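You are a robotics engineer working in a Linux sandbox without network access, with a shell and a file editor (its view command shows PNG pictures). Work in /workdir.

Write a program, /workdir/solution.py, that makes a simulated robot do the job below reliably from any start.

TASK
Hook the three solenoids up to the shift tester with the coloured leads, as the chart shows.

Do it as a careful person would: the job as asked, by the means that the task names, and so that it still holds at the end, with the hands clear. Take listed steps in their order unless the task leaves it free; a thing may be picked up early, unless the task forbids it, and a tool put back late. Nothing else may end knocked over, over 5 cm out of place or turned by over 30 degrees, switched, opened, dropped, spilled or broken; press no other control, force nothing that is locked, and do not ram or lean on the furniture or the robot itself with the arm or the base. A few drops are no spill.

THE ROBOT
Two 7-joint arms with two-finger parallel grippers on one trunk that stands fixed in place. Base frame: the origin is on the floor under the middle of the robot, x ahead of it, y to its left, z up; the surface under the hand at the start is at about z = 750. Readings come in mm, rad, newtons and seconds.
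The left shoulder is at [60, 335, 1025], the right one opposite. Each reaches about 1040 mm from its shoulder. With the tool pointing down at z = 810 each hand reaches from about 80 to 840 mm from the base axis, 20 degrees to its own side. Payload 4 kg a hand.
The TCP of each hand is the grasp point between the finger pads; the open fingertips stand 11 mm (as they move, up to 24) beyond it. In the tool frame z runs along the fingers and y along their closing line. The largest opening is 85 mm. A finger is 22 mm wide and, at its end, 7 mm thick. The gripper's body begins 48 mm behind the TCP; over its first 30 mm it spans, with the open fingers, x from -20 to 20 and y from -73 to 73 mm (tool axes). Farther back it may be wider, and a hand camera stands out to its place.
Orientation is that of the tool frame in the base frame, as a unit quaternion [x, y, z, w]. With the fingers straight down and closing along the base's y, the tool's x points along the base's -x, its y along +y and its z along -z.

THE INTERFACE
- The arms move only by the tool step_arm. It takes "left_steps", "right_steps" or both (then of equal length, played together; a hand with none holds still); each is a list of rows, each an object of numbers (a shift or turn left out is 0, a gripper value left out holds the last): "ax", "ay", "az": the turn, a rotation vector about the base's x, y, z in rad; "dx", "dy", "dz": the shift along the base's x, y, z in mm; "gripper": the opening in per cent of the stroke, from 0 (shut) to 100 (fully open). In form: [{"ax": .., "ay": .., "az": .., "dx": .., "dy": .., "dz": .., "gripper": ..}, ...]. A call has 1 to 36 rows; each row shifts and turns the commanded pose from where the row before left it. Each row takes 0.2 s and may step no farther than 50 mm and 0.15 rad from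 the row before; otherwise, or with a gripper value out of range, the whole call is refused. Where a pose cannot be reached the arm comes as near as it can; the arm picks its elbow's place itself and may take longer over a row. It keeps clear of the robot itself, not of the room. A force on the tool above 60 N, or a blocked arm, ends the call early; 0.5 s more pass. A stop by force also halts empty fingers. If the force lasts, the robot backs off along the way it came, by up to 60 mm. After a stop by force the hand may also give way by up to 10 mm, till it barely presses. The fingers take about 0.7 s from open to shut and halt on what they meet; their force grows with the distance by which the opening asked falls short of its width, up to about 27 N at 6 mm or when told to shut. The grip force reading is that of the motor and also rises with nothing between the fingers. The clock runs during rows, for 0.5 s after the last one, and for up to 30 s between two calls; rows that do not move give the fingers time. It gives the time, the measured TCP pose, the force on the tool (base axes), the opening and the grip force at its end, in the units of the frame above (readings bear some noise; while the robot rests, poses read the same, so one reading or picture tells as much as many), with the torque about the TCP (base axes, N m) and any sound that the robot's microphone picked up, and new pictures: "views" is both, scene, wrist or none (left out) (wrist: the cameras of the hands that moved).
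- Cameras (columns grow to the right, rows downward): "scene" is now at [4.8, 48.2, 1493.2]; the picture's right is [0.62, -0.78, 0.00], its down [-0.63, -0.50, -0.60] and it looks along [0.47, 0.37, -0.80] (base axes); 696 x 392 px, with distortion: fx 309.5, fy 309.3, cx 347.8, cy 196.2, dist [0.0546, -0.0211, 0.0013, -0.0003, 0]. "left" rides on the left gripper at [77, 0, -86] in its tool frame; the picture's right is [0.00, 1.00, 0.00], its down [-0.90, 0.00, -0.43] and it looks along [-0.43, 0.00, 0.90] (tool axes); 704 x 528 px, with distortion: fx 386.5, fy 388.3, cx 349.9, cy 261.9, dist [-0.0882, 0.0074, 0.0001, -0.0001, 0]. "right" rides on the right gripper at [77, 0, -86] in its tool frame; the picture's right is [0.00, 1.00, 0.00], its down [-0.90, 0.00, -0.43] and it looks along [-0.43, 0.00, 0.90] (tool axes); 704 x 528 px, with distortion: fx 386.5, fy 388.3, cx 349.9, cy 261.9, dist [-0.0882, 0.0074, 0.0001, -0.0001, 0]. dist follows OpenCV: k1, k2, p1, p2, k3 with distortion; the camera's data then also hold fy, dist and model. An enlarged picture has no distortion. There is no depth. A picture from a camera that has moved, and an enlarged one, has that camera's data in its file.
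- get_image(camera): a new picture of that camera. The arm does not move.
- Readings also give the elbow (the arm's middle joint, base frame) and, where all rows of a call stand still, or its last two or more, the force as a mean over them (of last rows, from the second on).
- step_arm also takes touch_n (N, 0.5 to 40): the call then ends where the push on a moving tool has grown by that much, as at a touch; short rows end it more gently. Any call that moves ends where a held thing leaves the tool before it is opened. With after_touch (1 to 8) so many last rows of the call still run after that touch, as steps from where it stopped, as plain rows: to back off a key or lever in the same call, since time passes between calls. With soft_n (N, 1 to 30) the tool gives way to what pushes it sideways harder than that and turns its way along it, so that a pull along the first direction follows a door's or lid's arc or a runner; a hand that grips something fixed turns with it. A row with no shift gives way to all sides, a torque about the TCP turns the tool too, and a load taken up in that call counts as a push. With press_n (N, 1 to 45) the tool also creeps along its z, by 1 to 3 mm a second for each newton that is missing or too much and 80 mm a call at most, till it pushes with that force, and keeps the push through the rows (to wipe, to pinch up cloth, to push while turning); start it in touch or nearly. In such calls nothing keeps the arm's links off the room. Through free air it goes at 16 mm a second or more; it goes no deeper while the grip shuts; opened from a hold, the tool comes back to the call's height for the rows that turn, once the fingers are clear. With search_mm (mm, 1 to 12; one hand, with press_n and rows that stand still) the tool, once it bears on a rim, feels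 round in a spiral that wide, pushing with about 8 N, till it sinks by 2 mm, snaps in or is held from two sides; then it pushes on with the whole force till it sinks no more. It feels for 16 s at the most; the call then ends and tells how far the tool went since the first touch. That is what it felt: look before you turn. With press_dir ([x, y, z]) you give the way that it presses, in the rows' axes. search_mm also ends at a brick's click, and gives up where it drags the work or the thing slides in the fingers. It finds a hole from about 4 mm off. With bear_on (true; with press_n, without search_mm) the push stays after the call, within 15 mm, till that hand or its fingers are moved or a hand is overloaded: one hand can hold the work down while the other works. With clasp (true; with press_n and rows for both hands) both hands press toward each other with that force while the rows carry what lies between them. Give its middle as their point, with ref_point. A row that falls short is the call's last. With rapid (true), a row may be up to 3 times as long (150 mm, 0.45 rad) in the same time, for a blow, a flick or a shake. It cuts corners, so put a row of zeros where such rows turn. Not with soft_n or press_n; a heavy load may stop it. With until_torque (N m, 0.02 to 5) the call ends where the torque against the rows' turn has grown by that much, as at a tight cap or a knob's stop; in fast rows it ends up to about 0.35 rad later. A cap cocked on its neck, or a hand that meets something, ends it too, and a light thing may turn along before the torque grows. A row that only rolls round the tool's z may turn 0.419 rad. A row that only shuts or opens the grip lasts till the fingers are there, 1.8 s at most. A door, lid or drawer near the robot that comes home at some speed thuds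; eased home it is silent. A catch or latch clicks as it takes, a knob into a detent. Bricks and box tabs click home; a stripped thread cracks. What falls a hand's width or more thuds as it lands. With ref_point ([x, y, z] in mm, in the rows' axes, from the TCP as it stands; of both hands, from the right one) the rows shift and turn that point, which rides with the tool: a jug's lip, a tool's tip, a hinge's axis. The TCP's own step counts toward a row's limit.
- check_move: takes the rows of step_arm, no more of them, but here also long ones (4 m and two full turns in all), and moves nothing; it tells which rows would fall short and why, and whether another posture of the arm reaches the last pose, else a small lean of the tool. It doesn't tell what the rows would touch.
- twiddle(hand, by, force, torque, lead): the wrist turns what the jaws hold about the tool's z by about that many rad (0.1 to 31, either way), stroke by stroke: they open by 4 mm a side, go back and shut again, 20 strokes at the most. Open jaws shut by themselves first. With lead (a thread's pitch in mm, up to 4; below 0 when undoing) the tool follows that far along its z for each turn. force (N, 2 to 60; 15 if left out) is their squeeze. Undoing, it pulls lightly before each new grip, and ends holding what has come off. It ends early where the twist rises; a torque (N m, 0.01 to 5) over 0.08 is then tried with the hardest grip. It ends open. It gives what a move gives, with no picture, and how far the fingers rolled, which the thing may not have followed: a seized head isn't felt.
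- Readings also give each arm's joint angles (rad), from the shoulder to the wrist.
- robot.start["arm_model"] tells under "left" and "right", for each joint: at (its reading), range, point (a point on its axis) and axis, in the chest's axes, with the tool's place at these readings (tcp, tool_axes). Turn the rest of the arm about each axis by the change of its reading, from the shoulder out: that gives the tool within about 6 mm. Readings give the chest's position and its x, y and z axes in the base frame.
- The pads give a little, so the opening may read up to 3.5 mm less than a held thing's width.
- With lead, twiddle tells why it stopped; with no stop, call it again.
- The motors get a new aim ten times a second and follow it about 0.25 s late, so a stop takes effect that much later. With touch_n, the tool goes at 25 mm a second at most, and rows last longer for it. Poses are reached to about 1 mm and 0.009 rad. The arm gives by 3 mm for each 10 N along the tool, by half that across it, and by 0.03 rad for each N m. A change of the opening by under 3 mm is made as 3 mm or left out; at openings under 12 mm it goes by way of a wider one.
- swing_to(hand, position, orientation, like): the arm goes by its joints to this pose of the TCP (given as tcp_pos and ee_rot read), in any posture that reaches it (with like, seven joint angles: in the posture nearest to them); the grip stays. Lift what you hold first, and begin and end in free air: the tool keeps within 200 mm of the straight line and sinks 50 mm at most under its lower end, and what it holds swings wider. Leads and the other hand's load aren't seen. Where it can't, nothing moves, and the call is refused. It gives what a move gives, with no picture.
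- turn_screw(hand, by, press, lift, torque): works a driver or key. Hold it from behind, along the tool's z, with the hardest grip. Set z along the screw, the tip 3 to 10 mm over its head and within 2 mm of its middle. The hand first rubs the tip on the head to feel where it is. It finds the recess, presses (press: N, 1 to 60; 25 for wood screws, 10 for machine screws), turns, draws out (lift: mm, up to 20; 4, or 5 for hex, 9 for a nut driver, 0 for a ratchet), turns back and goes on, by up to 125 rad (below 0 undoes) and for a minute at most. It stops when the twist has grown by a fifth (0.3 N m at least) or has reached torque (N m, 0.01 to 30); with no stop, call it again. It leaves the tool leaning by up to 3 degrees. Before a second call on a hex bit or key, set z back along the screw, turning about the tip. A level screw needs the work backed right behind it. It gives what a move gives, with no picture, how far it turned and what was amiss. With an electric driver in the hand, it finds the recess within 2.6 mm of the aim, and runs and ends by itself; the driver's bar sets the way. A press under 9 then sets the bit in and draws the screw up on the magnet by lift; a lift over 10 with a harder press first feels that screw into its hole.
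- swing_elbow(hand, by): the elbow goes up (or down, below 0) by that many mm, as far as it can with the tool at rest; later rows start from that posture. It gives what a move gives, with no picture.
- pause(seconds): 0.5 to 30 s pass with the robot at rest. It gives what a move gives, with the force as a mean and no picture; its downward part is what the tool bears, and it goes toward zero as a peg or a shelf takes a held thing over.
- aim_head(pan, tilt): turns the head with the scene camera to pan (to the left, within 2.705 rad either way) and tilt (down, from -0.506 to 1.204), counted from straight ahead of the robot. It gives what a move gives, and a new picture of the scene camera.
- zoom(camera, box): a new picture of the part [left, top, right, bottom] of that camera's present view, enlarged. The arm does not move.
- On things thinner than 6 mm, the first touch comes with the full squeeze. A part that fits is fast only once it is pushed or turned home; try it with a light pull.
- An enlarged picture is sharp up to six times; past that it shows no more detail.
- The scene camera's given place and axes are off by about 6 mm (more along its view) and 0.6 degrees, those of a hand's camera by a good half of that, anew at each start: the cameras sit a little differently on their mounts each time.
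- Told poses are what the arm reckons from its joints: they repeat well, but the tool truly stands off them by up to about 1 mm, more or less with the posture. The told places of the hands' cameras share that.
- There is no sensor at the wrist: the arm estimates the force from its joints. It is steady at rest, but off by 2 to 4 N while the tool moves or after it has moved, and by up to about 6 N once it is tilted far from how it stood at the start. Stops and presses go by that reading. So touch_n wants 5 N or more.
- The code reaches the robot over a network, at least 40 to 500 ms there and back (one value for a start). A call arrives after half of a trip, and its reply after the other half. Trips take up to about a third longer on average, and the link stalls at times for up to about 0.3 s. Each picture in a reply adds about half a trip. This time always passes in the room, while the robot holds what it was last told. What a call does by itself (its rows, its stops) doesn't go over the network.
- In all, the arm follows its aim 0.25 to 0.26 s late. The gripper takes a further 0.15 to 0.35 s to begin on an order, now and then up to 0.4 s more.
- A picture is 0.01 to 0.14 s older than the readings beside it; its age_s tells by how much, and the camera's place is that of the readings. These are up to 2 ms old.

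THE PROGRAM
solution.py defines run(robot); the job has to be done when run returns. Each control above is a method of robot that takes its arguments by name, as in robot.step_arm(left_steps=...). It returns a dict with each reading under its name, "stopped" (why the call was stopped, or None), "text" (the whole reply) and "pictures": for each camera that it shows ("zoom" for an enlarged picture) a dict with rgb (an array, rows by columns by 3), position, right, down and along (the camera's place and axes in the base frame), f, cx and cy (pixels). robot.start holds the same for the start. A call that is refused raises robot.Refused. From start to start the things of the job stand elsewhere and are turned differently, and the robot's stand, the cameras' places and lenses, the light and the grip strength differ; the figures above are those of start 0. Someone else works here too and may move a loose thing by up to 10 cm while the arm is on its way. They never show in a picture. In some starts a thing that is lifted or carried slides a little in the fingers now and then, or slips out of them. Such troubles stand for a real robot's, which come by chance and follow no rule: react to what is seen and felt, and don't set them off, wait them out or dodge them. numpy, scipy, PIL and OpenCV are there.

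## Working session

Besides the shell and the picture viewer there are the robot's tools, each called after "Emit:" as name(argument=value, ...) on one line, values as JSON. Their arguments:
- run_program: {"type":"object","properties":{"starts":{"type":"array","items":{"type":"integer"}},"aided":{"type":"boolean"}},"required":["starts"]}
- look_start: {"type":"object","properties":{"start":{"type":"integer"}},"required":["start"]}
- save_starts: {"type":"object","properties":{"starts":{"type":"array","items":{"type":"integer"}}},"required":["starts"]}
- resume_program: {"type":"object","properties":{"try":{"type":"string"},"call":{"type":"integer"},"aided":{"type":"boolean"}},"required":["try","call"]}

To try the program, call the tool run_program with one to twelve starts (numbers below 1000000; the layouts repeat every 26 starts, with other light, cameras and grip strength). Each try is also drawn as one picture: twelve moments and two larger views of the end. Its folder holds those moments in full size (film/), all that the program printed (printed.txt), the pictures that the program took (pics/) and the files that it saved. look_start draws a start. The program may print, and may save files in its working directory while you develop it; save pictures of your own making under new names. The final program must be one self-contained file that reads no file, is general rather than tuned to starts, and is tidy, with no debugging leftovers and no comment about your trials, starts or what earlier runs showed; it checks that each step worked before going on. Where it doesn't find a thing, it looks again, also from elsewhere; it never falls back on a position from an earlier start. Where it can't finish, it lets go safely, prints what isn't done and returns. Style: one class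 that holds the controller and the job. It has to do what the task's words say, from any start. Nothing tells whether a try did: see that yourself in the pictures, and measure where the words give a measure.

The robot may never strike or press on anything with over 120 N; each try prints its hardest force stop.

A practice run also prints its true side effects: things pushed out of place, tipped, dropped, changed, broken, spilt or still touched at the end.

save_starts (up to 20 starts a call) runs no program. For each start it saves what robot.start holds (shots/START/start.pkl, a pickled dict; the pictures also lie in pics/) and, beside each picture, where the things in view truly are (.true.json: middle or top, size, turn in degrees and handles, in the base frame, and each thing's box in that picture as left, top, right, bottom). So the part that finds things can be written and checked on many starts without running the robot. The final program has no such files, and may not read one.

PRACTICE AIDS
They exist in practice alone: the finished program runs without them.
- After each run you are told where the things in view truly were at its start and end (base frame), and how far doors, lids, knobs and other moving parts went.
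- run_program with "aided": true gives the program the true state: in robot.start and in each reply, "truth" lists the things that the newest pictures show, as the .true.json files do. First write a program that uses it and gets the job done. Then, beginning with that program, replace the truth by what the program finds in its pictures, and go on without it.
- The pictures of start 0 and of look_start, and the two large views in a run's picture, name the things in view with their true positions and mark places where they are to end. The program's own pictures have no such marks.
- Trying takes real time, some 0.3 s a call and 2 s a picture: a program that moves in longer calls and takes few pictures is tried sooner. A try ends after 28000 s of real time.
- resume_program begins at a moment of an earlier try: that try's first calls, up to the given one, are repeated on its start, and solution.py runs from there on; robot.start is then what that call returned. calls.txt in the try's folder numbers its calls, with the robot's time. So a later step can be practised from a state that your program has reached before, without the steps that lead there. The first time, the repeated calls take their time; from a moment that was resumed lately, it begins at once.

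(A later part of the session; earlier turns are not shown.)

```bash
cd /workdir && rm -rf tmp/src_v7 && cp -r src tmp/src_v7 && ./build.sh final && cp final.py tmp/final_v7.py && sed -n 132,332p src/a_head.py && cat src/b_chart.py
```

```text
# ---------------------------------------------------------------- cameras

def make_view(picture, gains=1.0):
    left, _, right = np.linalg.svd(np.column_stack([picture[k] for k in ("right", "down", "along")]))
    told = (np.array(picture["position"], float), left @ right)
    return {"rgb": np.clip(picture["rgb"] * gains + 0.5, 0, 255).astype(np.uint8), "told": told, "pose": told,
            "f": np.array([picture["f"], picture.get("fy", picture["f"])]),
            "c": np.array([picture["cx"], picture["cy"]]),
            "dist": np.array(picture.get("dist", np.zeros(5)), float)}


def mounted(view, error):
    """The view with the error of the camera's mount (a shift and a turn) taken out."""
    position, axes = view["told"]
    return dict(view, pose=(position + axes @ error[:3], axes @ Rotation.from_rotvec(error[3:]).as_matrix()))


def project(view, points):
    """The pixels at which points show."""
    seen = local(view["pose"], points)
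    flat = np.clip(seen[..., :2] / np.maximum(seen[..., 2:], 1.0), -1.6, 1.6)
    x, y = flat[..., 0], flat[..., 1]
    k1, k2, p1, p2, k3 = view["dist"]
    r2 = x * x + y * y
    gain = 1 + r2 * (k1 + r2 * (k2 + r2 * k3))
    bent = np.stack([x * gain + 2 * p1 * x * y + p2 * (r2 + 2 * x * x),
                     y * gain + 2 * p2 * x * y + p1 * (r2 + 2 * y * y)], axis=-1)
    return bent * view["f"] + view["c"]


def box_round(view, points):
    """The part of a view to enlarge, so that it shows the points."""
    pixels = project(view, points)
    whole = np.array(view["rgb"].shape[1::-1])
    size = whole * np.clip((np.ptp(pixels, axis=0) / whole).max(), 1 / 6, 1)
    corner = np.clip((pixels.min(axis=0) + pixels.max(axis=0) - size) / 2, 0, whole - size)
    return np.r_[corner, corner + size].astype(int).tolist()


def sample(image, pixels):
    """The image's values at a two-dimensional array of pixels; zero outside the image."""
    return cv2.remap(image, pixels.astype(np.float32), None, cv2.INTER_LINEAR)


def plane_grid(middle, across, down, size, step):
    """Points that cover a rectangle, rows by columns."""
    u, v = (np.arange(-round(s / 2 / step), round(s / 2 / step) + 1) * step for s in size)
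    return middle + u[None, :, None] * np.asarray(across) + v[:, None, None] * np.asarray(down)


def face_grid(unit, middle, size, step):
    """A grid on a unit's front, as one who faces it sees it."""
    return plane_grid(place(unit, middle), -unit[1][:, 1], -UP, size, step)


def grey(rgb):
    return rgb.astype(np.float32).mean(axis=2)


def disc(diameter):
    size = int(diameter) // 2 * 2 + 1
    return cv2.getStructuringElement(cv2.MORPH_ELLIPSE, (size, size))


def opened(mask, diameter):
    return cv2.morphologyEx(mask.astype(np.uint8), cv2.MORPH_OPEN, disc(diameter)) > 0


def blobs(mask, smallest=1, largest=np.inf):
    """The row and column indices of each connected patch within the given areas."""
    labels, _ = ndimage.label(mask, np.ones((3, 3)))
    patches = ndimage.value_indices(labels, ignore_value=0).values()
    return [patch for patch in patches if smallest <= len(patch[0]) <= largest]


def white_balance(rgb):
    """The gains of the three channels that make the lightest things in a picture white."""
    pixels = rgb[rgb.max(axis=2) < 250].astype(float)
    white = np.median(pixels[pixels.sum(axis=1) >= np.percentile(pixels.sum(axis=1), 87)], axis=0)
    return np.clip(white.mean() / white, 0.85, 1.15)


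def colour_mask(rgb, colour):
    red, green, blue = np.moveaxis(cv2.GaussianBlur(rgb.astype(np.float32), (0, 0), 0.6), 2, 0)
    if colour == "red":
        return (red > 1.45 * green + 8) & (red > 1.45 * blue + 8) & (green - blue < 0.3 * (red - blue))
    if colour == "yellow":
        return (green > 1.4 * blue + 10) & (red > 0.92 * green) & (green - blue > 0.47 * (red - blue))
    return (blue > 1.18 * green + 8) & (blue > 1.5 * red + 8)


# ---------------------------------------------------------------- the tester and the valve body

def rows_of_three(points):
    """The poses of all rows of three among the points that are spaced like sockets, best first."""
    rows = []
    for a, b, c in itertools.permutations(points, 3):
        if a[1] > c[1] and np.linalg.norm(a - c) < 2.5 * SOCKET_GAP:
            misfit = abs(np.linalg.norm(a - c) / 2 - SOCKET_GAP) + np.linalg.norm((a + c) / 2 - b)
            if misfit < 9 and abs(heading(a - c) - np.pi / 2) < 0.8:
                rows.append((misfit, (b, turn("z", heading(a - c) - np.pi / 2))))
    return [pose for _, pose in sorted(rows, key=lambda entry: entry[0])]


def spot_units(view, bench):
    """Rough poses of the units that an overview shows, by the kind of plug that they take."""
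    step = 1.0
    grid = plane_grid(np.array([700.0, view["pose"][0][1], bench + SOCKET_HEIGHT]),
                      [0, -1, 0], [-1, 0, 0], (900, 600), step)
    plan = sample(view["rgb"], project(view, grid))
    shade = cv2.GaussianBlur(grey(plan), (0, 0), 1.0)
    ground = cv2.morphologyEx(shade, cv2.MORPH_CLOSE, np.ones((1, 29)))
    dark = opened((shade < 0.55 * ground) & (ground > 50), 9)
    found = {}
    for pose in rows_of_three([grid[b].mean(axis=0) for b in blobs(dark, 120, 800)]):
        lid = plane_grid(place(pose, [40, 0, 52]), pose[1][:, 1], pose[1][:, 0], (130, 40), 5)
        if colour_mask(sample(view["rgb"], project(view, lid)), "red").mean() > 0.5:
            found.setdefault("round", pose)
    brass = opened(colour_mask(plan, "yellow"), 11)
    for pose in rows_of_three([grid[b].mean(axis=0) for b in blobs(brass, 250, 2000)]):
        found.setdefault("flat", (place(pose, [-42, 0, 0]), pose[1]))
    return found


def sockets_of(unit):
    """The middles of a unit's sockets, from left to right."""
    return place(unit, [[0, SOCKET_GAP, 0], [0, 0, 0], [0, -SOCKET_GAP, 0]])


def socket_pattern(kind, step):
    """What a socket looks like from the front: a dark disc, or a light rim round a dark slot."""
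    size = (18.4, 23) if kind == "round" else (18, 12)
    x, y, _ = np.moveaxis(np.abs(plane_grid(np.zeros(3), [1, 0, 0], [0, 1, 0], size, step)), 2, 0)
    if kind == "round":
        pattern = np.clip((np.hypot(x, y) - 8.5) / step + 0.5, 0, 1)
    else:
        beyond = np.maximum(x - 6.95, y - 3.95)
        pattern = np.exp(-(beyond / 0.4) ** 2) + 0.2 * (beyond > 0)
    return pattern.astype(np.float32)


def match_socket(view, unit, kind, size):
    """How well each place on a unit's front looks like a socket, with the grid of those places."""
    step = 0.2
    pattern = socket_pattern(kind, step)
    grid = face_grid(unit, [0, 0, 0], size, step)
    scores = cv2.matchTemplate(grey(sample(view["rgb"], project(view, grid))), pattern, cv2.TM_CCOEFF_NORMED)
    rows, columns = np.array(pattern.shape) // 2
    return scores, grid[rows:-rows, columns:-columns]


def peak(scores, grid):
    """The highest score, and its place in the grid to a fraction of a cell."""
    cell = np.array(np.unravel_index(scores[1:-1, 1:-1].argmax(), np.subtract(scores.shape, 2))) + 1
    point = grid[tuple(cell)]
    for way in np.eye(2, dtype=int):
        before, top, after = (scores[tuple(cell + k * way)] for k in (-1, 0, 1))
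        share = np.clip((before - after) / min(2 * (before + after - 2 * top), -1e-9), -0.5, 0.5)
        point = point + share * (grid[tuple(way)] - grid[0, 0])
    return scores[tuple(cell)], point


def see_sockets(view, unit, kind):
    """The pixels of a unit's three sockets in a view, or None."""
    ray = unit_vector(unit[0] - view["pose"][0])
    slack, gap = 20, round(SOCKET_GAP / 0.2)
    matches = []
    for depth in range(-24, 25, 8):
        scores, grid = match_socket(view, (unit[0] + depth * ray, unit[1]), kind, (170, 100))
        near = cv2.dilate(scores, np.ones((slack + 1, slack + 1)))
        together = (near[:, :-2 * gap] + scores[:, gap:-gap] + near[:, 2 * gap:])[slack:-slack, slack:-slack]
        top, left = np.unravel_index(together.argmax(), together.shape)
        windows = [np.s_[top:top + 2 * slack, left + k * gap:left + k * gap + 2 * slack] for k in range(3)]
        matches.append(list(zip(*(peak(scores[window], grid[window]) for window in windows))))
    scores, points = max(matches, key=lambda match: sum(match[0]))
    return project(view, np.array(points)) if min(scores) > 0.6 else None


def adjust(sightings, units):
    """The error of the camera's mount and the units' poses that best explain all sightings.

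    Also gives the worst misfit, in mm at the sockets.
    """
    kinds = list(units)

    def poses(values):
        return {kind: (v[:3], turn("z", v[3])) for kind, v in zip(kinds, values[6:].reshape(-1, 4))}

    def misfits(values):
        trial = poses(values)
        return np.concatenate([
            (project(mounted(view, values[:6]), sockets_of(trial[kind])) - pixels).ravel()
            * np.linalg.norm(view["told"][0] - units[kind][0]) / view["f"][0]
            for kind, view, pixels in sightings])

    first = np.concatenate([np.zeros(6)] + [np.r_[units[k][0], heading(units[k][1][:, 0])] for k in kinds])
    spread = np.r_[[3.0] * 3, [0.005] * 3, np.tile([30, 30, 1.0, 0.2], len(kinds))]
    best = least_squares(lambda v: np.r_[misfits(v) / 0.25, (v - first) / spread], first,
                         x_scale=spread, loss="soft_l1", f_scale=2.0).x
    return best[:6], poses(best), np.abs(misfits(best)).max()


# ---------------------------------------------------------------- the chart

def lettering(rgb):
    """The bold lettering that stands free within a patch, as a unit vector to compare; else zeros."""
    shade = grey(rgb)
    height, width = shade.shape
    ink = shade < (np.percentile(shade, 85) + np.percentile(shade, 3)) / 2
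    stroke = cv2.distanceTransform(ink.astype(np.uint8), cv2.DIST_L2, 5)
    glyphs = [(v, u) for v, u in blobs(ink) if np.ptp(v) > 0.25 * height
              and 0 < v.min() and v.max() < height - 1 and 0 < u.min() and u.max() < width - 1]
    if not glyphs:
        return np.zeros(48 * 16)
    boldest = max(stroke[glyph].max() for glyph in glyphs)
    v, u = np.concatenate([glyph for glyph in glyphs if stroke[glyph].max() > 0.55 * boldest], axis=1)
    cut = cv2.resize(shade[v.min():v.max() + 1, u.min():u.max() + 1], (48, 16), interpolation=cv2.INTER_AREA)
    cut = cv2.GaussianBlur(cut, (0, 0), 1.0)
    return unit_vector((cut - cut.mean()).ravel())


def read_labels(views, unit, kind):
    """The lettering over each of a unit's sockets, as each of the views shows it."""
    depth, height, size = (0, 19, (44, 18)) if kind == "round" else (48, 26, (18, 21))
    grids = [face_grid(unit, [depth, y, height], size, 0.25) for y in (SOCKET_GAP, 0, -SOCKET_GAP)]
    return np.array([[lettering(sample(view["rgb"], project(view, grid))) for grid in grids] for view in views])


def read_chart(view, middle, labels):
    """The socket that the chart gives to each end of each lead, or None if that isn't clear.

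    Each row of the chart is a bar in the lead's colour, from a tester's socket to a solenoid.
    """
    step = 0.5
    grid = plane_grid(middle, [0, -1, 0], turn("y", CHART_LEAN) @ -UP, (620, 320), step)
    chart = sample(view["rgb"], project(view, grid))
    names = {kind: [] for kind in PLUGS}
    for colour in COLOURS:
        bars = [(v, u) for v, u in blobs(opened(colour_mask(chart, colour), 3 / step))
                if np.ptp(u) > 120 / step and len(u) < 0.1 * np.ptp(u) ** 2]
        if len(bars) != 1:
            return None
        v, u = bars[0]
        slope, length = np.polyfit(u, v, 1), np.ptp(u)
        for kind, centre, width in (("round", u.min() - 0.26 * length, 0.5), ("flat", u.max() + 0.2 * length, 0.3)):
            size = (int(width * length), int(0.28 * length))
            names[kind].append(lettering(cv2.getRectSubPix(chart, size, (centre, np.polyval(slope, centre)))))
    wiring = {}
    for kind in PLUGS:
        likeness = (labels[kind] @ np.transpose(names[kind])).max(axis=0).T
        best = likeness.argmax(axis=1)
        if len(set(best)) < 3 or likeness.max(axis=1).min() < 0.72:
            return None
        wiring.update({(colour, kind): int(index) for colour, index in zip(COLOURS, best)})
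    return wiring
```

```bash
cd /workdir && sed -n 1,95p src/c_leads.py; sed -n 178,270p src/c_leads.py; python3 - <<'EOF'
import ast,re
s=open('/workdir/solution.py').read(); t=ast.parse(s)
names=[n.name for n in ast.walk(t) if isinstance(n,ast.FunctionDef)]+[x.id for n in t.body if isinstance(n,ast.Assign) for tg in n.targets for x in ast.walk(tg) if isinstance(x,ast.Name)]
print([n for n in names if len(re.findall(r'\b'+n+r'\b',s))<2], max(map(len,s.splitlines())), len(s.splitlines()))
print(re.findall(r'open\(|pickle|truth|print\(',s))
EOF
```

```text
# ---------------------------------------------------------------- the plugs

def thick_parts(mask, step):
    """The parts of a mask that are too thick for a cable."""
    filled = cv2.morphologyEx(mask.astype(np.uint8), cv2.MORPH_CLOSE, disc(1.5 / step))
    return cv2.distanceTransform(filled, cv2.DIST_L2, 5) * step > 4.0


def grazing_planes(camera, grid, mask, margin):
    """The unit normals of planes through the camera that graze a patch of a grid from all sides."""
    middle = grid[len(grid) // 2, len(grid) // 2]
    step = np.linalg.norm(grid[0, 1] - grid[0, 0])
    angles = np.arange(48) * np.pi / 24
    across, down = (grid[0, 1] - grid[0, 0]) / step, (grid[1, 0] - grid[0, 0]) / step
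    ways = np.outer(np.cos(angles), across) + np.outer(np.sin(angles), down)
    reach = ((grid[mask & ~ndimage.binary_erosion(mask)] - middle) @ ways.T).max(axis=0) + margin * step
    normals = ways - np.outer(reach, middle - camera) / np.sum((middle - camera) ** 2)
    return normals / np.linalg.norm(normals, axis=1, keepdims=True)


def outlines(view, colour, near):
    """The planes that graze the plug's body near a point, and those that graze the notch in its outline.

    Seen from behind, that notch is the black strain relief.
    """
    camera, axes = view["pose"]
    step = np.linalg.norm(near - camera) / 1300
    across = unit_vector(np.cross(axes[:, 1], near - camera))
    grid = plane_grid(near, across, unit_vector(np.cross(near - camera, across)), (70, 70), step)
    rgb = sample(view["rgb"], project(view, grid))
    mask = colour_mask(rgb, colour)
    cores = blobs(thick_parts(mask, step))
    if not cores:
        return None, None
    away = np.ones(mask.shape, np.uint8)
    away[min(cores, key=lambda core: np.linalg.norm(grid[core].mean(axis=0) - near))] = 0
    strong, weak = (cv2.GaussianBlur(rgb[..., k].astype(np.float32), (0, 0), 0.7) for k in COLOURS[colour])
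    hue = strong - weak
    crisp = hue > np.maximum(0.5 * cv2.dilate(hue, disc(7)), 0.3 * np.median(hue[away == 0]))
    body = opened(mask & crisp, 0.6 / step) & (cv2.distanceTransform(away, cv2.DIST_L2, 5) * step < 15)
    parts = [part for part in blobs(body) if not away[part].all()]
    if not parts:
        return None, None
    body = np.zeros_like(body)
    body[tuple(np.concatenate(parts, axis=1))] = True
    hull = cv2.fillConvexPoly(np.zeros_like(away), cv2.convexHull(np.argwhere(body)[:, ::-1].astype(np.int32)), 1)
    notch = opened((hull > 0) & ~body, 1.5 / step)
    gaps = blobs(notch, 8 / step ** 2)
    if gaps:
        notch[:] = False
        notch[min(gaps, key=lambda gap: gap[0].mean())] = True
    return grazing_planes(camera, grid, body, 0.7), grazing_planes(camera, grid, notch, -0.2) if gaps else None


def fit_plug(camera, body, relief, kind, near, choices, spread):
    """The pose in which a plug best grazes the given planes, and its misfit.

    Its axes are one of the choices. The spread tells how far it may lie from the near point
    along x, y and z, and how much too thick it may show.
    """
    half, edge = np.array(PLUGS[kind]["size"]) / 2, PLUGS[kind]["edge"]
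    ring = relief @ choices
    reach = np.hstack([np.abs(body @ choices) @ (half - edge) + edge,
                       RELIEF_RADIUS * np.linalg.norm(ring[..., 1:], axis=2) - half[0] * ring[..., 0]])
    normals = np.vstack([body, relief])
    first = (reach + normals @ (near - camera)) / GRAZE
    slopes = np.column_stack([normals, np.ones(len(normals))]) * spread / GRAZE
    weights = np.ones_like(first)
    for _ in range(12):
        weighted = weights[:, None] * slopes.T
        values = -np.linalg.solve(weighted @ slopes + np.eye(4), weighted @ first[..., None])[..., 0]
        gaps = first + values @ slopes.T
        weights = 1 / np.hypot(1, gaps)
    best = np.argmin(2 * np.hypot(1, gaps).sum(axis=1) + np.sum(values ** 2, axis=1))
    return (near + (values[best] * spread)[:3], choices[best]), GRAZE * float(np.abs(gaps[best]).mean())


def cable_share(view, colour, plug):
    """How much of the strip behind a plug shows its cable."""
    strip = plane_grid(place(plug, [-34, 0, 0]) - 3 * UP, plug[1][:, 0], np.cross(UP, plug[1][:, 0]), (18, 16), 0.5)
    return colour_mask(sample(view["rgb"], project(view, strip)), colour).mean()


def see_plug(view, colour, kinds, near, bench, roll_step=np.pi / 2):
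    """The kind, pose and misfit of the plug that lies on the bench near a point, or None."""
    body, _ = outlines(view, colour, near)
    if body is None:
        return None
    camera, fits = view["pose"][0], []
    for kind, roll in itertools.product(kinds, np.arange(-np.pi / 2, 1.5, roll_step)):
        if kind == "flat" or abs(roll) < 0.8:
            middle = np.r_[near[:2], bench + extent(turn("x", roll), kind, UP) / 2]
            choices = turn("z", np.arange(0, np.pi, 0.02)) @ turn("x", roll)

def relief_grip(middle, yaw, roll):
    """The tool's pose with the fingertips round a strain relief, rolled about it."""
    return chain((middle, turn("z", yaw) @ turn("x", roll)), ([0, 0, FINGER - 4], tool_axes(0, 0)))


# ---------------------------------------------------------------- room for the hand

def mark_leads(view, solids):
    """The view with masks of where the leads show and of where nothing hides the bench."""
    height, width = view["rgb"].shape[:2]
    x, y = (np.arange(width) - view["c"][0]) / view["f"][0], (np.arange(height)[:, None] - view["c"][1]) / view["f"][1]
    clear = ((y < 0.11) | ((np.abs(x) < 0.27) & (y < 0.5))).astype(np.uint8)
    for pose, box in solids:
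        pixels = project(view, place(pose, corners(np.add(box, [-3, 3]))))
        cv2.fillConvexPoly(clear, cv2.convexHull(np.round(pixels).astype(np.int32)), 0)
    leads = {colour: colour_mask(view["rgb"], colour).astype(np.uint8) & clear for colour in COLOURS}
    return {**view, "clear": clear, "leads": leads, "any lead": cv2.dilate(sum(leads.values()), disc(3)).clip(0, 1)}


def plug_spots(view, colour, area):
    """The points of a grid over the bench at which a lead is about as thick as a plug."""
    mask = sample(view["leads"][colour], project(view, area))
    return [area[core].mean(axis=0) for core in blobs(thick_parts(mask, 1.0), 25, 900)]


def filled(views, colour, points):
    """Which points show as that lead in most of the views that see them, and as some lead in all of them."""
    seen = shown = hidden = 0
    for view in views:
        pixels = project(view, points).reshape(-1, points.shape[-2], 2)
        clear = sample(view["clear"], pixels)
        seen = seen + clear
        shown = shown + (sample(view["leads"][colour], pixels) & clear)
        hidden = hidden + (sample(view["any lead"], pixels) & clear)
    return ((hidden == seen) & (shown >= np.maximum(seen / 2, min(len(views), 2)))).reshape(points.shape[:-1])


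def clutter(views, own, spot, width, heights):
    """How much of other leads is where the fingers go down round a thing at a spot.

    What would come between the fingers counts for more than what they would push aside.
    """
    probes = np.array([(x, y, z) for z in heights for x in np.arange(-15 - 0.25 * z, 11, 2.5)
                       for y in np.arange(-width / 2 - 14, width / 2 + 14.1, 2.0)])
    weights = np.where(np.abs(probes[:, 1]) < width / 2 + 5, 1.0, 0.2)
    return sum(weights @ filled(views, colour, place(spot, probes)) for colour in COLOURS if colour != own)


@functools.cache
def hand_hull(gap):
    """Points on the outside of the hand and wrist, in the tool frame."""
    levels = np.arange(FINGER, -130, -6)
    breadth = np.interp(-levels, (-24, -16, 6, 26, 50, 70), (*np.add(gap / 2, (8, 16, 18, 32)), 62, 68))
    depth = np.interp(-levels, (14, 26, 78, 90), (11, 20, 20, 40))
    rim = [(a, b) for a, b in itertools.product(np.linspace(-1, 1, 5), np.linspace(-1, 1, 9)) if 1 in (abs(a), abs(b))]
    gripper = [(a * x, b * y, z) for z, y, x in zip(levels, breadth, depth) for a, b in rim]
    camera = itertools.product((55, 77, 100), (-28, 0, 28), (-112, -90, -66))
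    wrist = [(50 * np.cos(a), 50 * np.sin(a), z) for z in range(-160, -340, -30) for a in np.arange(8) * np.pi / 4]
    return np.array([*gripper, *camera, *wrist])


def clearance(solids, tool, gap):
    """How far the hand stays from the solids at this pose and on its way down to it."""
    points = place(tool, hand_hull(gap))
    least = np.inf
    for pose, box in solids:
        inner, box = local(pose, points), np.array(box)
        beyond = np.maximum(inner - box[:, 1], (box[:, 0] - inner) * [1, 1, 0] - [0, 0, 1e3])
        least = min(least, (np.linalg.norm(np.maximum(beyond, 0), axis=1) + np.minimum(beyond.max(axis=1), 0)).min())
    return least


def cable_spots(lying, area, near):
    """Poses on the bench along the middle of a cable, the nearest to a point first."""
    points = area[lying]
    tree, spots = cKDTree(points), []
    for point in points[np.argsort(np.linalg.norm(points - near, axis=1))[::12]]:
        if np.linalg.norm(point - near) < 40 or any(np.linalg.norm(point - spot[0]) < 10 for spot in spots):
            continue
        piece = points[tree.query_ball_point(point, 14)]
        if len(piece) > 40:
            spreads, ways = np.linalg.eigh(np.cov(piece[:, :2].T))
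            if spreads[0] < 8 and spreads[1] > 45:
                spots.append((piece.mean(axis=0) - CABLE / 2 * UP, turn("z", heading(ways[:, 1]))))
    return spots
['run', '__init__'] 120 1269
['print(']
```

Emit:
run_program(starts=[116,117,118,119,120,121,122,123,124,125,126,127])

```text
start 116: the program ran to its end; ended at 953 s after 514 calls; force stops 0; side effects: none; picture: runs/048_start116/film.png
truly, at the start (base frame, mm): red test lead middle [647.0, 404.0, 753.0]; red round-pin plug middle [643.0, 615.0, 757.0], turned 1.0 degrees; red flat connector middle [652.0, 194.0, 757.0], turned -179.0 degrees; yellow test lead middle [495.0, 295.0, 753.0]; yellow round-pin plug middle [491.0, 506.0, 757.0], turned 1.0 degrees; yellow flat connector middle [499.0, 84.0, 757.0], turned -179.0 degrees; blue test lead middle [542.0, 279.0, 753.0]; blue round-pin plug middle [533.0, 489.0, 757.0], turned 3.0 degrees; blue flat connector middle [551.0, 68.0, 757.0], turned -177.0 degrees; scored rotor middle [570.0, -130.0, 787.0], turned -90.0 degrees
truly, at the end (base frame, mm): red test lead middle [568.0, 363.0, 773.0]; red round-pin plug middle [646.0, 490.0, 798.0], turned -90.0 degrees; red flat connector middle [645.0, 215.0, 798.0], turned -91.0 degrees; yellow test lead middle [561.0, 311.0, 776.0]; yellow round-pin plug middle [646.0, 445.0, 798.0], turned -90.0 degrees; yellow flat connector middle [645.0, 170.0, 798.0], turned -90.0 degrees; blue test lead middle [604.0, 309.0, 771.0]; blue round-pin plug middle [646.0, 400.0, 798.0], turned 159.0 degrees; blue flat connector middle [643.0, 260.0, 796.0], turned -89.0 degrees; hook-up chart middle [885.0, 307.0, 908.0], turned -91.0 degrees; pump cover middle [550.0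, -310.0, 799.0], turned -90.0 degrees; new rotor middle [550.0, -310.0, 796.0], turned -90.0 degrees; flange nut middle [550.0, -260.0, 801.0], turned -90.0 degrees; scrap tray middle [570.0, -510.0, 766.0], turned -90.0 degrees; scored rotor middle [570.0, -130.0, 787.0], turned -90.0 degrees
Not done: not plugged home: the blue lead's flat plug

start 117: the program ran to its end; ended at 393 s after 258 calls; force stops 0; side effects: none; picture: runs/048_start117/film.png
truly, at the start (base frame, mm): red test lead middle [566.0, 417.0, 753.0]; red round-pin plug middle [562.0, 627.0, 757.0], turned 1.0 degrees; red flat connector middle [570.0, 206.0, 757.0], turned -179.0 degrees; yellow test lead middle [442.0, 373.0, 753.0]; yellow round-pin plug middle [482.0, 580.0, 757.0], turned -11.0 degrees; yellow flat connector middle [403.0, 167.0, 757.0], turned 169.0 degrees; blue test lead middle [509.0, 306.0, 753.0]; blue round-pin plug middle [544.0, 514.0, 757.0], turned -10.0 degrees; blue flat connector middle [473.0, 99.0, 757.0], turned 170.0 degrees; scored rotor middle [570.0, -130.0, 787.0], turned -90.0 degrees; flange nut middle [550.0, -260.0, 801.0], turned -90.0 degrees; pump cover middle [550.0, -310.0, 799.0], turned -90.0 degrees; new rotor middle [550.0, -310.0, 796.0], turned -90.0 degrees
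truly, at the end (base frame, mm): red test lead middle [561.0, 358.0, 774.0]; red round-pin plug middle [645.0, 490.0, 798.0], turned -90.0 degrees; red flat connector middle [645.0, 216.0, 798.0], turned -92.0 degrees; yellow test lead middle [558.0, 311.0, 783.0]; yellow round-pin plug middle [645.0, 445.0, 798.0], turned -90.0 degrees; yellow flat connector middle [645.0, 170.0, 798.0], turned -91.0 degrees; blue test lead middle [539.0, 341.0, 773.0]; blue round-pin plug middle [645.0, 400.0, 798.0], turned -90.0 degrees; blue flat connector middle [645.0, 260.0, 798.0], turned -90.0 degrees; hook-up chart middle [884.0, 258.0, 908.0], turned -89.0 degrees; pump cover middle [550.0, -310.0, 799.0], turned -90.0 degrees; new rotor middle [550.0, -310.0, 796.0], turned -90.0 degrees; flange nut middle [550.0, -260.0, 801.0], turned -90.0 degrees; scored rotor middle [570.0, -130.0, 787.0], turned -90.0 degrees; scrap tray middle [570.0, -510.0, 766.0], turned -90.0 degrees
All three leads are hooked up as the chart shows.

start 118: the program ran to its end; ended at 508 s after 297 calls; force stops 0; side effects: none; picture: runs/048_start118/film.png
truly, at the start (base frame, mm): red test lead middle [647.0, 415.0, 753.0]; red round-pin plug middle [623.0, 624.0, 757.0], turned 7.0 degrees; red flat connector middle [671.0, 206.0, 757.0], turned -173.0 degrees; yellow test lead middle [510.0, 365.0, 753.0]; yellow round-pin plug middle [483.0, 573.0, 757.0], turned 8.0 degrees; yellow flat connector middle [538.0, 156.0, 758.0], turned -172.0 degrees; blue test lead middle [548.0, 305.0, 753.0]; blue round-pin plug middle [608.0, 507.0, 757.0], turned -16.0 degrees; blue flat connector middle [489.0, 103.0, 757.0], turned 164.0 degrees; scored rotor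 middle [620.0, -130.0, 787.0], turned -90.0 degrees
truly, at the end (base frame, mm): red test lead middle [612.0, 356.0, 772.0]; red round-pin plug middle [696.0, 490.0, 798.0], turned -89.0 degrees; red flat connector middle [695.0, 215.0, 798.0], turned -91.0 degrees; yellow test lead middle [612.0, 315.0, 775.0]; yellow round-pin plug middle [696.0, 445.0, 798.0], turned -90.0 degrees; yellow flat connector middle [695.0, 170.0, 798.0], turned -91.0 degrees; blue test lead middle [616.0, 338.0, 773.0]; blue round-pin plug middle [696.0, 400.0, 798.0], turned -90.0 degrees; blue flat connector middle [695.0, 259.0, 798.0], turned -89.0 degrees; hook-up chart middle [943.0, 280.0, 908.0], turned -90.0 degrees; scored rotor middle [620.0, -130.0, 787.0], turned -90.0 degrees; pump cover middle [600.0, -310.0, 799.0], turned -90.0 degrees; new rotor middle [600.0, -310.0, 796.0], turned -90.0 degrees; flange nut middle [600.0, -260.0, 801.0], turned -90.0 degrees
All three leads are hooked up as the chart shows.

start 119: the program ran to its end; ended at 509 s after 275 calls; force stops 0; side effects: none; picture: runs/048_start119/film.png
truly, at the start (base frame, mm): red test lead middle [594.0, 423.0, 753.0]; red round-pin plug middle [566.0, 632.0, 757.0], turned 8.0 degrees; red flat connector middle [622.0, 215.0, 757.0], turned -172.0 degrees; yellow test lead middle [466.0, 449.0, 753.0]; yellow round-pin plug middle [506.0, 655.0, 757.0], turned -11.0 degrees; yellow flat connector middle [425.0, 242.0, 757.0], turned 169.0 degrees; blue test lead middle [535.0, 265.0, 753.0]; blue round-pin plug middle [556.0, 475.0, 757.0], turned -6.0 degrees; blue flat connector middle [514.0, 56.0, 757.0], turned 174.0 degrees; scored rotor middle [570.0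, -130.0, 787.0], turned -90.0 degrees; flange nut middle [550.0, -260.0, 801.0], turned -90.0 degrees
truly, at the end (base frame, mm): red test lead middle [562.0, 356.0, 774.0]; red round-pin plug middle [646.0, 490.0, 798.0], turned -90.0 degrees; red flat connector middle [645.0, 215.0, 798.0], turned -90.0 degrees; yellow test lead middle [558.0, 311.0, 783.0]; yellow round-pin plug middle [646.0, 445.0, 798.0], turned -90.0 degrees; yellow flat connector middle [645.0, 170.0, 798.0], turned -90.0 degrees; blue test lead middle [539.0, 338.0, 773.0]; blue round-pin plug middle [646.0, 400.0, 798.0], turned -90.0 degrees; blue flat connector middle [645.0, 260.0, 798.0], turned -89.0 degrees; hook-up chart middle [887.0, 304.0, 908.0], turned -89.0 degrees; pump cover middle [550.0, -310.0, 799.0], turned -90.0 degrees; new rotor middle [550.0, -310.0, 796.0], turned -90.0 degrees; flange nut middle [550.0, -260.0, 801.0], turned -90.0 degrees; scored rotor middle [570.0, -130.0, 787.0], turned -90.0 degrees; scrap tray middle [570.0, -510.0, 766.0], turned -90.0 degrees
All three leads are hooked up as the chart shows.

start 120: the program ran to its end; ended at 538 s after 326 calls; force stops 0; side effects: none; picture: runs/048_start120/film.png
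truly, at the start (base frame, mm): red test lead middle [628.0, 412.0, 753.0]; red round-pin plug middle [609.0, 622.0, 757.0], turned 5.0 degrees; red flat connector middle [644.0, 202.0, 757.0], turned -175.0 degrees; yellow test lead middle [487.0, 424.0, 753.0]; yellow round-pin plug middle [465.0, 633.0, 757.0], turned 6.0 degrees; yellow flat connector middle [510.0, 214.0, 757.0], turned -174.0 degrees; blue test lead middle [574.0, 270.0, 753.0]; blue round-pin plug middle [563.0, 480.0, 757.0], turned 9.0 degrees; blue flat connector middle [558.0, 61.0, 757.0], turned 174.0 degrees; scored rotor middle [570.0, -130.0, 787.0], turned -90.0 degrees; flange nut middle [550.0, -260.0, 801.0], turned -90.0 degrees; pump cover middle [550.0, -310.0, 799.0], turned -90.0 degrees; new rotor middle [550.0, -310.0, 796.0], turned -90.0 degrees
truly, at the end (base frame, mm): red test lead middle [559.0, 354.0, 781.0]; red round-pin plug middle [645.0, 490.0, 799.0], turned -90.0 degrees; red flat connector middle [645.0, 215.0, 798.0], turned -91.0 degrees; yellow test lead middle [559.0, 311.0, 781.0]; yellow round-pin plug middle [646.0, 445.0, 798.0], turned -90.0 degrees; yellow flat connector middle [645.0, 170.0, 798.0], turned -90.0 degrees; blue test lead middle [539.0, 340.0, 774.0]; blue round-pin plug middle [646.0, 400.0, 798.0], turned -89.0 degrees; blue flat connector middle [645.0, 260.0, 798.0], turned -90.0 degrees; hook-up chart middle [888.0, 347.0, 908.0], turned -89.0 degrees; pump cover middle [550.0, -310.0, 799.0], turned -90.0 degrees; new rotor middle [550.0, -310.0, 796.0], turned -90.0 degrees; flange nut middle [550.0, -260.0, 801.0], turned -90.0 degrees; scored rotor middle [570.0, -130.0, 787.0], turned -90.0 degrees; scrap tray middle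 [570.0, -510.0, 766.0], turned -90.0 degrees
All three leads are hooked up as the chart shows.

start 121: the program ran to its end; ended at 615 s after 307 calls; force stops 0; side effects: none; picture: runs/048_start121/film.png
truly, at the start (base frame, mm): red test lead middle [709.0, 256.0, 753.0]; red round-pin plug middle [674.0, 464.0, 757.0], turned 9.0 degrees; red flat connector middle [743.0, 49.0, 757.0], turned -171.0 degrees; yellow test lead middle [483.0, 385.0, 753.0]; yellow round-pin plug middle [442.0, 591.0, 757.0], turned 11.0 degrees; yellow flat connector middle [525.0, 178.0, 757.0], turned -169.0 degrees; blue test lead middle [640.0, 351.0, 753.0]; blue round-pin plug middle [593.0, 556.0, 757.0], turned 13.0 degrees; blue flat connector middle [687.0, 146.0, 757.0], turned -167.0 degrees; scrap tray middle [620.0, -510.0, 766.0], turned -90.0 degrees; pump cover middle [600.0, -310.0, 799.0], turned -90.0 degrees; new rotor middle [600.0, -310.0, 796.0], turned -90.0 degrees; flange nut middle [600.0, -260.0, 801.0], turned -90.0 degrees; leaflet middle [859.0, -310.0, 883.0], turned -90.0 degrees; scored rotor middle [620.0, -130.0, 787.0], turned -90.0 degrees
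truly, at the end (base frame, mm): red test lead middle [609.0, 356.0, 780.0]; red round-pin plug middle [695.0, 490.0, 799.0], turned -90.0 degrees; red flat connector middle [695.0, 215.0, 798.0], turned -91.0 degrees; yellow test lead middle [608.0, 312.0, 782.0]; yellow round-pin plug middle [695.0, 445.0, 798.0], turned -90.0 degrees; yellow flat connector middle [695.0, 170.0, 798.0], turned -91.0 degrees; blue test lead middle [589.0, 343.0, 773.0]; blue round-pin plug middle [696.0, 400.0, 798.0], turned -90.0 degrees; blue flat connector middle [695.0, 260.0, 798.0], turned -90.0 degrees; hook-up chart middle [931.0, 331.0, 908.0], turned -89.0 degrees; scored rotor middle [620.0, -130.0, 787.0], turned -90.0 degrees; pump cover middle [600.0, -310.0, 799.0], turned -90.0 degrees; new rotor middle [600.0, -310.0, 796.0], turned -90.0 degrees; flange nut middle [600.0, -260.0, 801.0], turned -90.0 degrees
All three leads are hooked up as the chart shows.

start 122: the program ran to its end; ended at 399 s after 259 calls; force stops 0; side effects: none; picture: runs/048_start122/film.png
truly, at the start (base frame, mm): red test lead middle [614.0, 440.0, 753.0]; red round-pin plug middle [633.0, 650.0, 757.0], turned -5.0 degrees; red flat connector middle [595.0, 230.0, 757.0], turned 175.0 degrees; yellow test lead middle [428.0, 382.0, 754.0]; yellow round-pin plug middle [496.0, 581.0, 757.0], turned -21.0 degrees; yellow flat connector middle [381.0, 176.0, 757.0], turned 172.0 degrees; blue test lead middle [474.0, 434.0, 753.0]; blue round-pin plug middle [414.0, 636.0, 757.0], turned 13.0 degrees; blue flat connector middle [524.0, 232.0, 757.0], turned -165.0 degrees; scored rotor middle [570.0, -130.0, 787.0], turned -90.0 degrees; flange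 nut middle [550.0, -260.0, 801.0], turned -90.0 degrees; pump cover middle [550.0, -310.0, 799.0], turned -90.0 degrees
truly, at the end (base frame, mm): red test lead middle [560.0, 357.0, 776.0]; red round-pin plug middle [645.0, 490.0, 798.0], turned -90.0 degrees; red flat connector middle [645.0, 215.0, 798.0], turned -91.0 degrees; yellow test lead middle [558.0, 311.0, 781.0]; yellow round-pin plug middle [645.0, 445.0, 798.0], turned -90.0 degrees; yellow flat connector middle [645.0, 170.0, 798.0], turned -90.0 degrees; blue test lead middle [539.0, 341.0, 774.0]; blue round-pin plug middle [646.0, 400.0, 798.0], turned -90.0 degrees; blue flat connector middle [645.0, 260.0, 798.0], turned -90.0 degrees; hook-up chart middle [892.0, 329.0, 908.0], turned -89.0 degrees; pump cover middle [550.0, -310.0, 799.0], turned -90.0 degrees; new rotor middle [550.0, -310.0, 796.0], turned -90.0 degrees; flange nut middle [550.0, -260.0, 801.0], turned -90.0 degrees; scored rotor middle [570.0, -130.0, 787.0], turned -90.0 degrees; scrap tray middle [570.0, -510.0, 766.0], turned -90.0 degrees
All three leads are hooked up as the chart shows.

start 123: the program ran to its end; ended at 522 s after 318 calls; force stops 0; side effects: none; picture: runs/048_start123/film.png
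truly, at the start (base frame, mm): red test lead middle [581.0, 300.0, 753.0]; red round-pin plug middle [568.0, 511.0, 757.0], turned 4.0 degrees; red flat connector middle [594.0, 90.0, 757.0], turned -176.0 degrees; yellow test lead middle [474.0, 448.0, 753.0]; yellow round-pin plug middle [517.0, 654.0, 757.0], turned -12.0 degrees; yellow flat connector middle [432.0, 242.0, 757.0], turned 168.0 degrees; blue test lead middle [641.0, 389.0, 753.0]; blue round-pin plug middle [665.0, 598.0, 757.0], turned -9.0 degrees; blue flat connector middle [618.0, 179.0, 757.0], turned 174.0 degrees
truly, at the end (base frame, mm): red test lead middle [562.0, 356.0, 774.0]; red round-pin plug middle [645.0, 490.0, 798.0], turned -90.0 degrees; red flat connector middle [645.0, 215.0, 798.0], turned -91.0 degrees; yellow test lead middle [558.0, 311.0, 783.0]; yellow round-pin plug middle [646.0, 445.0, 798.0], turned -89.0 degrees; yellow flat connector middle [645.0, 170.0, 798.0], turned -91.0 degrees; blue test lead middle [539.0, 341.0, 773.0]; blue round-pin plug middle [645.0, 400.0, 798.0], turned -90.0 degrees; blue flat connector middle [645.0, 260.0, 798.0], turned -90.0 degrees; hook-up chart middle [878.0, 310.0, 908.0], turned -89.0 degrees; pump cover middle [550.0, -310.0, 799.0], turned -90.0 degrees; new rotor middle [550.0, -310.0, 796.0], turned -90.0 degrees; flange nut middle [550.0, -260.0, 801.0], turned -90.0 degrees; scored rotor middle [570.0, -130.0, 787.0], turned -90.0 degrees; scrap tray middle [570.0, -510.0, 766.0], turned -90.0 degrees
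All three leads are hooked up as the chart shows.

start 124: the program ran to its end; ended at 740 s after 378 calls; force stops 0; side effects: none; picture: runs/048_start124/film.png
truly, at the start (base frame, mm): red test lead middle [674.0, 270.0, 754.0]; red round-pin plug middle [638.0, 478.0, 757.0], turned 13.0 degrees; red flat connector middle [701.0, 62.0, 757.0], turned -172.0 degrees; yellow test lead middle [555.0, 225.0, 753.0]; yellow round-pin plug middle [533.0, 435.0, 757.0], turned 6.0 degrees; yellow flat connector middle [577.0, 16.0, 757.0], turned -174.0 degrees; blue test lead middle [635.0, 370.0, 754.0]; blue round-pin plug middle [584.0, 573.0, 757.0], turned 15.0 degrees; blue flat connector middle [677.0, 165.0, 757.0], turned -172.0 degrees; scrap tray middle [620.0, -510.0, 766.0], turned -90.0 degrees; pump cover middle [600.0, -310.0, 799.0], turned -90.0 degrees; new rotor middle [600.0, -310.0, 796.0], turned -90.0 degrees; flange nut middle [600.0, -260.0, 801.0], turned -90.0 degrees; leaflet middle [859.0, -310.0, 883.0], turned -90.0 degrees
truly, at the end (base frame, mm): red test lead middle [616.0, 357.0, 776.0]; red round-pin plug middle [696.0, 490.0, 798.0], turned -89.0 degrees; red flat connector middle [695.0, 215.0, 798.0], turned -90.0 degrees; yellow test lead middle [617.0, 316.0, 791.0]; yellow round-pin plug middle [696.0, 445.0, 798.0], turned -90.0 degrees; yellow flat connector middle [695.0, 170.0, 798.0], turned -90.0 degrees; blue test lead middle [615.0, 377.0, 774.0]; blue round-pin plug middle [696.0, 400.0, 798.0], turned -90.0 degrees; blue flat connector middle [695.0, 260.0, 797.0], turned -92.0 degrees; hook-up chart middle [939.0, 346.0, 908.0], turned -89.0 degrees; scored rotor middle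 [620.0, -130.0, 787.0], turned -90.0 degrees; pump cover middle [600.0, -310.0, 799.0], turned -90.0 degrees; new rotor middle [600.0, -310.0, 796.0], turned -90.0 degrees; flange nut middle [600.0, -260.0, 801.0], turned -90.0 degrees
All three leads are hooked up as the chart shows.

start 125: the program ran to its end; ended at 588 s after 332 calls; force stops 0; side effects: none; picture: runs/048_start125/film.png
truly, at the start (base frame, mm): red test lead middle [594.0, 296.0, 753.0]; red round-pin plug middle [577.0, 497.0, 757.0], turned -10.0 degrees; red flat connector middle [610.0, 96.0, 757.0], turned 172.0 degrees; yellow test lead middle [441.0, 421.0, 753.0]; yellow round-pin plug middle [470.0, 630.0, 757.0], turned -8.0 degrees; yellow flat connector middle [412.0, 213.0, 757.0], turned 172.0 degrees; blue test lead middle [597.0, 373.0, 754.0]; blue round-pin plug middle [639.0, 580.0, 757.0], turned -12.0 degrees; blue flat connector middle [545.0, 170.0, 757.0], turned 167.0 degrees; scored rotor middle [570.0, -130.0, 787.0], turned -90.0 degrees; flange nut middle [550.0, -260.0, 801.0], turned -90.0 degrees
truly, at the end (base frame, mm): red test lead middle [567.0, 352.0, 777.0]; red round-pin plug middle [645.0, 490.0, 798.0], turned -90.0 degrees; red flat connector middle [645.0, 215.0, 798.0], turned -90.0 degrees; yellow test lead middle [560.0, 312.0, 779.0]; yellow round-pin plug middle [646.0, 445.0, 798.0], turned -90.0 degrees; yellow flat connector middle [645.0, 170.0, 798.0], turned -91.0 degrees; blue test lead middle [539.0, 335.0, 774.0]; blue round-pin plug middle [645.0, 400.0, 798.0], turned -90.0 degrees; blue flat connector middle [645.0, 260.0, 798.0], turned -90.0 degrees; hook-up chart middle [884.0, 309.0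, 908.0], turned -91.0 degrees; pump cover middle [550.0, -310.0, 799.0], turned -90.0 degrees; new rotor middle [550.0, -310.0, 796.0], turned -90.0 degrees; flange nut middle [550.0, -260.0, 801.0], turned -90.0 degrees; scored rotor middle [570.0, -130.0, 787.0], turned -90.0 degrees; scrap tray middle [570.0, -510.0, 766.0], turned -90.0 degrees
All three leads are hooked up as the chart shows.

start 126: the program ran to its end; ended at 524 s after 319 calls; force stops 0; side effects: none; picture: runs/048_start126/film.png
truly, at the start (base frame, mm): red test lead middle [674.0, 319.0, 753.0]; red round-pin plug middle [678.0, 530.0, 757.0], turned -1.0 degrees; red flat connector middle [670.0, 109.0, 757.0], turned 179.0 degrees; yellow test lead middle [496.0, 376.0, 753.0]; yellow round-pin plug middle [496.0, 587.0, 757.0], turned 0.0 degrees; yellow flat connector middle [495.0, 165.0, 757.0], turned 180.0 degrees; blue test lead middle [646.0, 436.0, 753.0]; blue round-pin plug middle [694.0, 641.0, 757.0], turned -13.0 degrees; blue flat connector middle [598.0, 231.0, 757.0], turned 167.0 degrees; scored rotor middle [620.0, -80.0, 787.0], turned -90.0 degrees; flange nut middle [600.0, -210.0, 801.0], turned -90.0 degrees; pump cover middle [600.0, -260.0, 799.0], turned -90.0 degrees; new rotor middle [600.0, -260.0, 796.0], turned -90.0 degrees
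truly, at the end (base frame, mm): red test lead middle [613.0, 405.0, 772.0]; red round-pin plug middle [696.0, 540.0, 798.0], turned -90.0 degrees; red flat connector middle [695.0, 265.0, 798.0], turned -90.0 degrees; yellow test lead middle [609.0, 362.0, 781.0]; yellow round-pin plug middle [695.0, 495.0, 798.0], turned -90.0 degrees; yellow flat connector middle [695.0, 220.0, 798.0], turned -90.0 degrees; blue test lead middle [591.0, 393.0, 772.0]; blue round-pin plug middle [696.0, 450.0, 798.0], turned -90.0 degrees; blue flat connector middle [695.0, 310.0, 797.0], turned -90.0 degrees; hook-up chart middle [933.0, 344.0, 908.0], turned -90.0 degrees; scored rotor middle [620.0, -80.0, 787.0], turned -90.0 degrees; pump cover middle [600.0, -260.0, 799.0], turned -90.0 degrees; new rotor middle [600.0, -260.0, 796.0], turned -90.0 degrees; flange nut middle [600.0, -210.0, 801.0], turned -90.0 degrees; scrap tray middle [620.0, -460.0, 766.0], turned -90.0 degrees
All three leads are hooked up as the chart shows.

start 127: the program ran to its end; ended at 479 s after 340 calls; force stops 0; side effects: none; picture: runs/048_start127/film.png
truly, at the start (base frame, mm): red test lead middle [621.0, 293.0, 753.0]; red round-pin plug middle [592.0, 501.0, 757.0], turned 5.0 degrees; red flat connector middle [663.0, 87.0, 757.0], turned -168.0 degrees; yellow test lead middle [538.0, 370.0, 754.0]; yellow round-pin plug middle [590.0, 572.0, 757.0], turned -16.0 degrees; yellow flat connector middle [476.0, 171.0, 757.0], turned 156.0 degrees; blue test lead middle [516.0, 323.0, 753.0]; blue round-pin plug middle [500.0, 532.0, 757.0], turned 3.0 degrees; blue flat connector middle [525.0, 114.0, 757.0], turned 178.0 degrees; scored rotor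 middle [570.0, -130.0, 787.0], turned -90.0 degrees; flange nut middle [550.0, -260.0, 801.0], turned -90.0 degrees; pump cover middle [550.0, -310.0, 799.0], turned -90.0 degrees; new rotor middle [550.0, -310.0, 796.0], turned -90.0 degrees
truly, at the end (base frame, mm): red test lead middle [561.0, 356.0, 775.0]; red round-pin plug middle [645.0, 490.0, 798.0], turned -90.0 degrees; red flat connector middle [645.0, 215.0, 798.0], turned -91.0 degrees; yellow test lead middle [559.0, 311.0, 781.0]; yellow round-pin plug middle [646.0, 445.0, 798.0], turned -90.0 degrees; yellow flat connector middle [645.0, 170.0, 798.0], turned -91.0 degrees; blue test lead middle [540.0, 341.0, 774.0]; blue round-pin plug middle [645.0, 400.0, 798.0], turned -90.0 degrees; blue flat connector middle [645.0, 260.0, 798.0], turned -90.0 degrees; hook-up chart middle [878.0, 370.0, 908.0], turned -89.0 degrees; pump cover middle [550.0, -310.0, 799.0], turned -90.0 degrees; new rotor middle [550.0, -310.0, 796.0], turned -90.0 degrees; flange nut middle [550.0, -260.0, 801.0], turned -90.0 degrees; scored rotor middle [570.0, -130.0, 787.0], turned -90.0 degrees; scrap tray middle [570.0, -510.0, 766.0], turned -90.0 degrees
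All three leads are hooked up as the chart shows.
```

```bash
cd /workdir && ls runs/048_start116 runs/048_start116/pics | head -30; wc -l runs/048_start116/calls.txt; cut -c1-170 runs/048_start116/calls.txt | sed -n 330,514p
```

```text
runs/048_start116:
calls.txt
film
film.png
pics
printed.txt
solution.py

runs/048_start116/pics:
000_left.json
000_left.png
000_right.json
000_right.png
000_scene.json
000_scene.png
005_left.json
005_left.png
006_left.json
006_left.png
009_zoom.json
009_zoom.png
011_zoom.json
011_zoom.png
014_zoom.json
014_zoom.png
016_zoom.json
016_zoom.png
019_zoom.json
019_zoom.png
021_zoom.json
514 runs/048_start116/calls.txt
330 620.2 s step_arm
331 621.6 s step_arm
332 623.5 s step_arm
333 626.1 s step_arm
334 626.4 s get_image
335 629.1 s step_arm
336 629.4 s get_image
337 633.1 s step_arm
338 633.5 s get_image
339 637.6 s step_arm
340 637.9 s get_image
341 641.9 s step_arm
342 642.2 s zoom
343 643.3 s check_move
344 643.6 s check_move
345 643.9 s check_move
346 646.4 s step_arm
347 647.8 s step_arm
348 651.0 s step_arm
349 652.8 s step_arm
350 654.0 s step_arm
351 655.9 s step_arm
352 658.7 s step_arm
353 659.0 s get_image
354 661.7 s step_arm
355 662.0 s get_image
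356 665.7 s step_arm
357 666.0 s get_image
358 669.4 s step_arm
359 669.7 s zoom
360 672.2 s step_arm
361 672.5 s zoom
362 676.0 s step_arm
363 676.4 s get_image
364 679.0 s step_arm
365 679.3 s get_image
366 683.2 s step_arm
367 683.5 s get_image
368 686.6 s step_arm
369 686.9 s zoom
370 688.2 s check_move
371 691.1 s step_arm
372 691.4 s get_image
373 694.1 s step_arm
374 694.5 s get_image
375 698.2 s step_arm
376 698.6 s get_image
377 701.9 s step_arm
378 702.2 s zoom
379 705.7 s step_arm
380 706.0 s get_image
381 708.8 s step_arm
382 709.1 s get_image
383 712.9 s step_arm
384 713.2 s get_image
385 716.3 s step_arm
386 716.6 s zoom
387 718.1 s check_move
388 721.0 s step_arm
389 722.5 s step_arm
390 725.7 s step_arm
391 727.5 s step_arm
392 728.7 s step_arm
393 730.5 s step_arm
394 733.2 s step_arm
395 733.5 s get_image
396 736.1 s step_arm
397 736.5 s get_image
398 740.1 s step_arm
399 740.4 s get_image
400 743.8 s step_arm
401 744.1 s zoom
402 747.5 s step_arm
403 747.9 s get_image
404 750.5 s step_arm
405 750.8 s get_image
406 754.6 s step_arm
407 755.0 s get_image
408 758.1 s step_arm
409 758.4 s zoom
410 762.5 s step_arm
411 762.8 s get_image
412 765.4 s step_arm
413 765.8 s get_image
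414 769.5 s step_arm
415 769.9 s get_image
416 773.4 s step_arm
417 773.8 s zoom
418 777.3 s step_arm
419 777.6 s get_image
420 780.5 s step_arm
421 780.8 s get_image
422 784.5 s step_arm
423 784.8 s get_image
424 787.9 s step_arm
425 788.2 s zoom
426 791.9 s step_arm
427 792.2 s get_image
428 794.9 s step_arm
429 795.2 s get_image
430 798.9 s step_arm
431 799.2 s get_image
432 802.7 s step_arm
433 803.1 s zoom
434 806.6 s step_arm
435 806.9 s get_image
436 809.5 s step_arm
437 809.8 s get_image
438 813.5 s step_arm
439 813.8 s get_image
440 816.8 s step_arm
441 817.2 s zoom
442 820.9 s step_arm
443 821.3 s get_image
444 824.0 s step_arm
445 824.3 s get_image
446 828.0 s step_arm
447 828.3 s get_image
448 831.8 s step_arm
449 832.1 s zoom
450 835.7 s step_arm
451 836.0 s get_image
452 838.7 s step_arm
453 839.0 s get_image
454 842.7 s step_arm
455 843.1 s get_image
456 846.1 s step_arm
457 846.4 s zoom
458 850.2 s step_arm
459 850.5 s get_image
460 853.3 s step_arm
461 853.6 s get_image
462 857.3 s step_arm
463 857.6 s get_image
464 861.1 s step_arm
465 861.5 s zoom
466 865.0 s step_arm
467 865.3 s get_image
468 868.0 s step_arm
469 868.3 s get_image
470 872.0 s step_arm
471 872.3 s get_image
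472 875.5 s step_arm
473 875.9 s zoom
474 879.9 s step_arm
475 880.2 s get_image
476 882.9 s step_arm
477 883.3 s get_image
478 886.9 s step_arm
479 887.3 s get_image
480 890.9 s step_arm
481 891.2 s zoom
482 894.8 s step_arm
483 895.1 s get_image
484 897.9 s step_arm
485 898.2 s get_image
486 902.0 s step_arm
487 902.3 s get_image
488 905.5 s step_arm
489 905.8 s zoom
490 910.0 s step_arm
491 910.3 s get_image
492 913.0 s step_arm
493 913.4 s get_image
494 917.1 s step_arm
495 917.4 s get_image
496 921.0 s step_arm
497 921.4 s zoom
498 925.0 s step_arm
499 925.4 s get_image
500 928.0 s step_arm
501 928.3 s get_image
502 932.0 s step_arm
503 932.4 s get_image
504 935.5 s step_arm
505 935.8 s zoom
506 939.7 s step_arm
507 940.0 s get_image
508 942.8 s step_arm
509 943.1 s get_image
510 946.7 s step_arm
511 947.1 s get_image
512 950.6 s step_arm
513 951.0 s zoom
514 953.0 s step_arm
```

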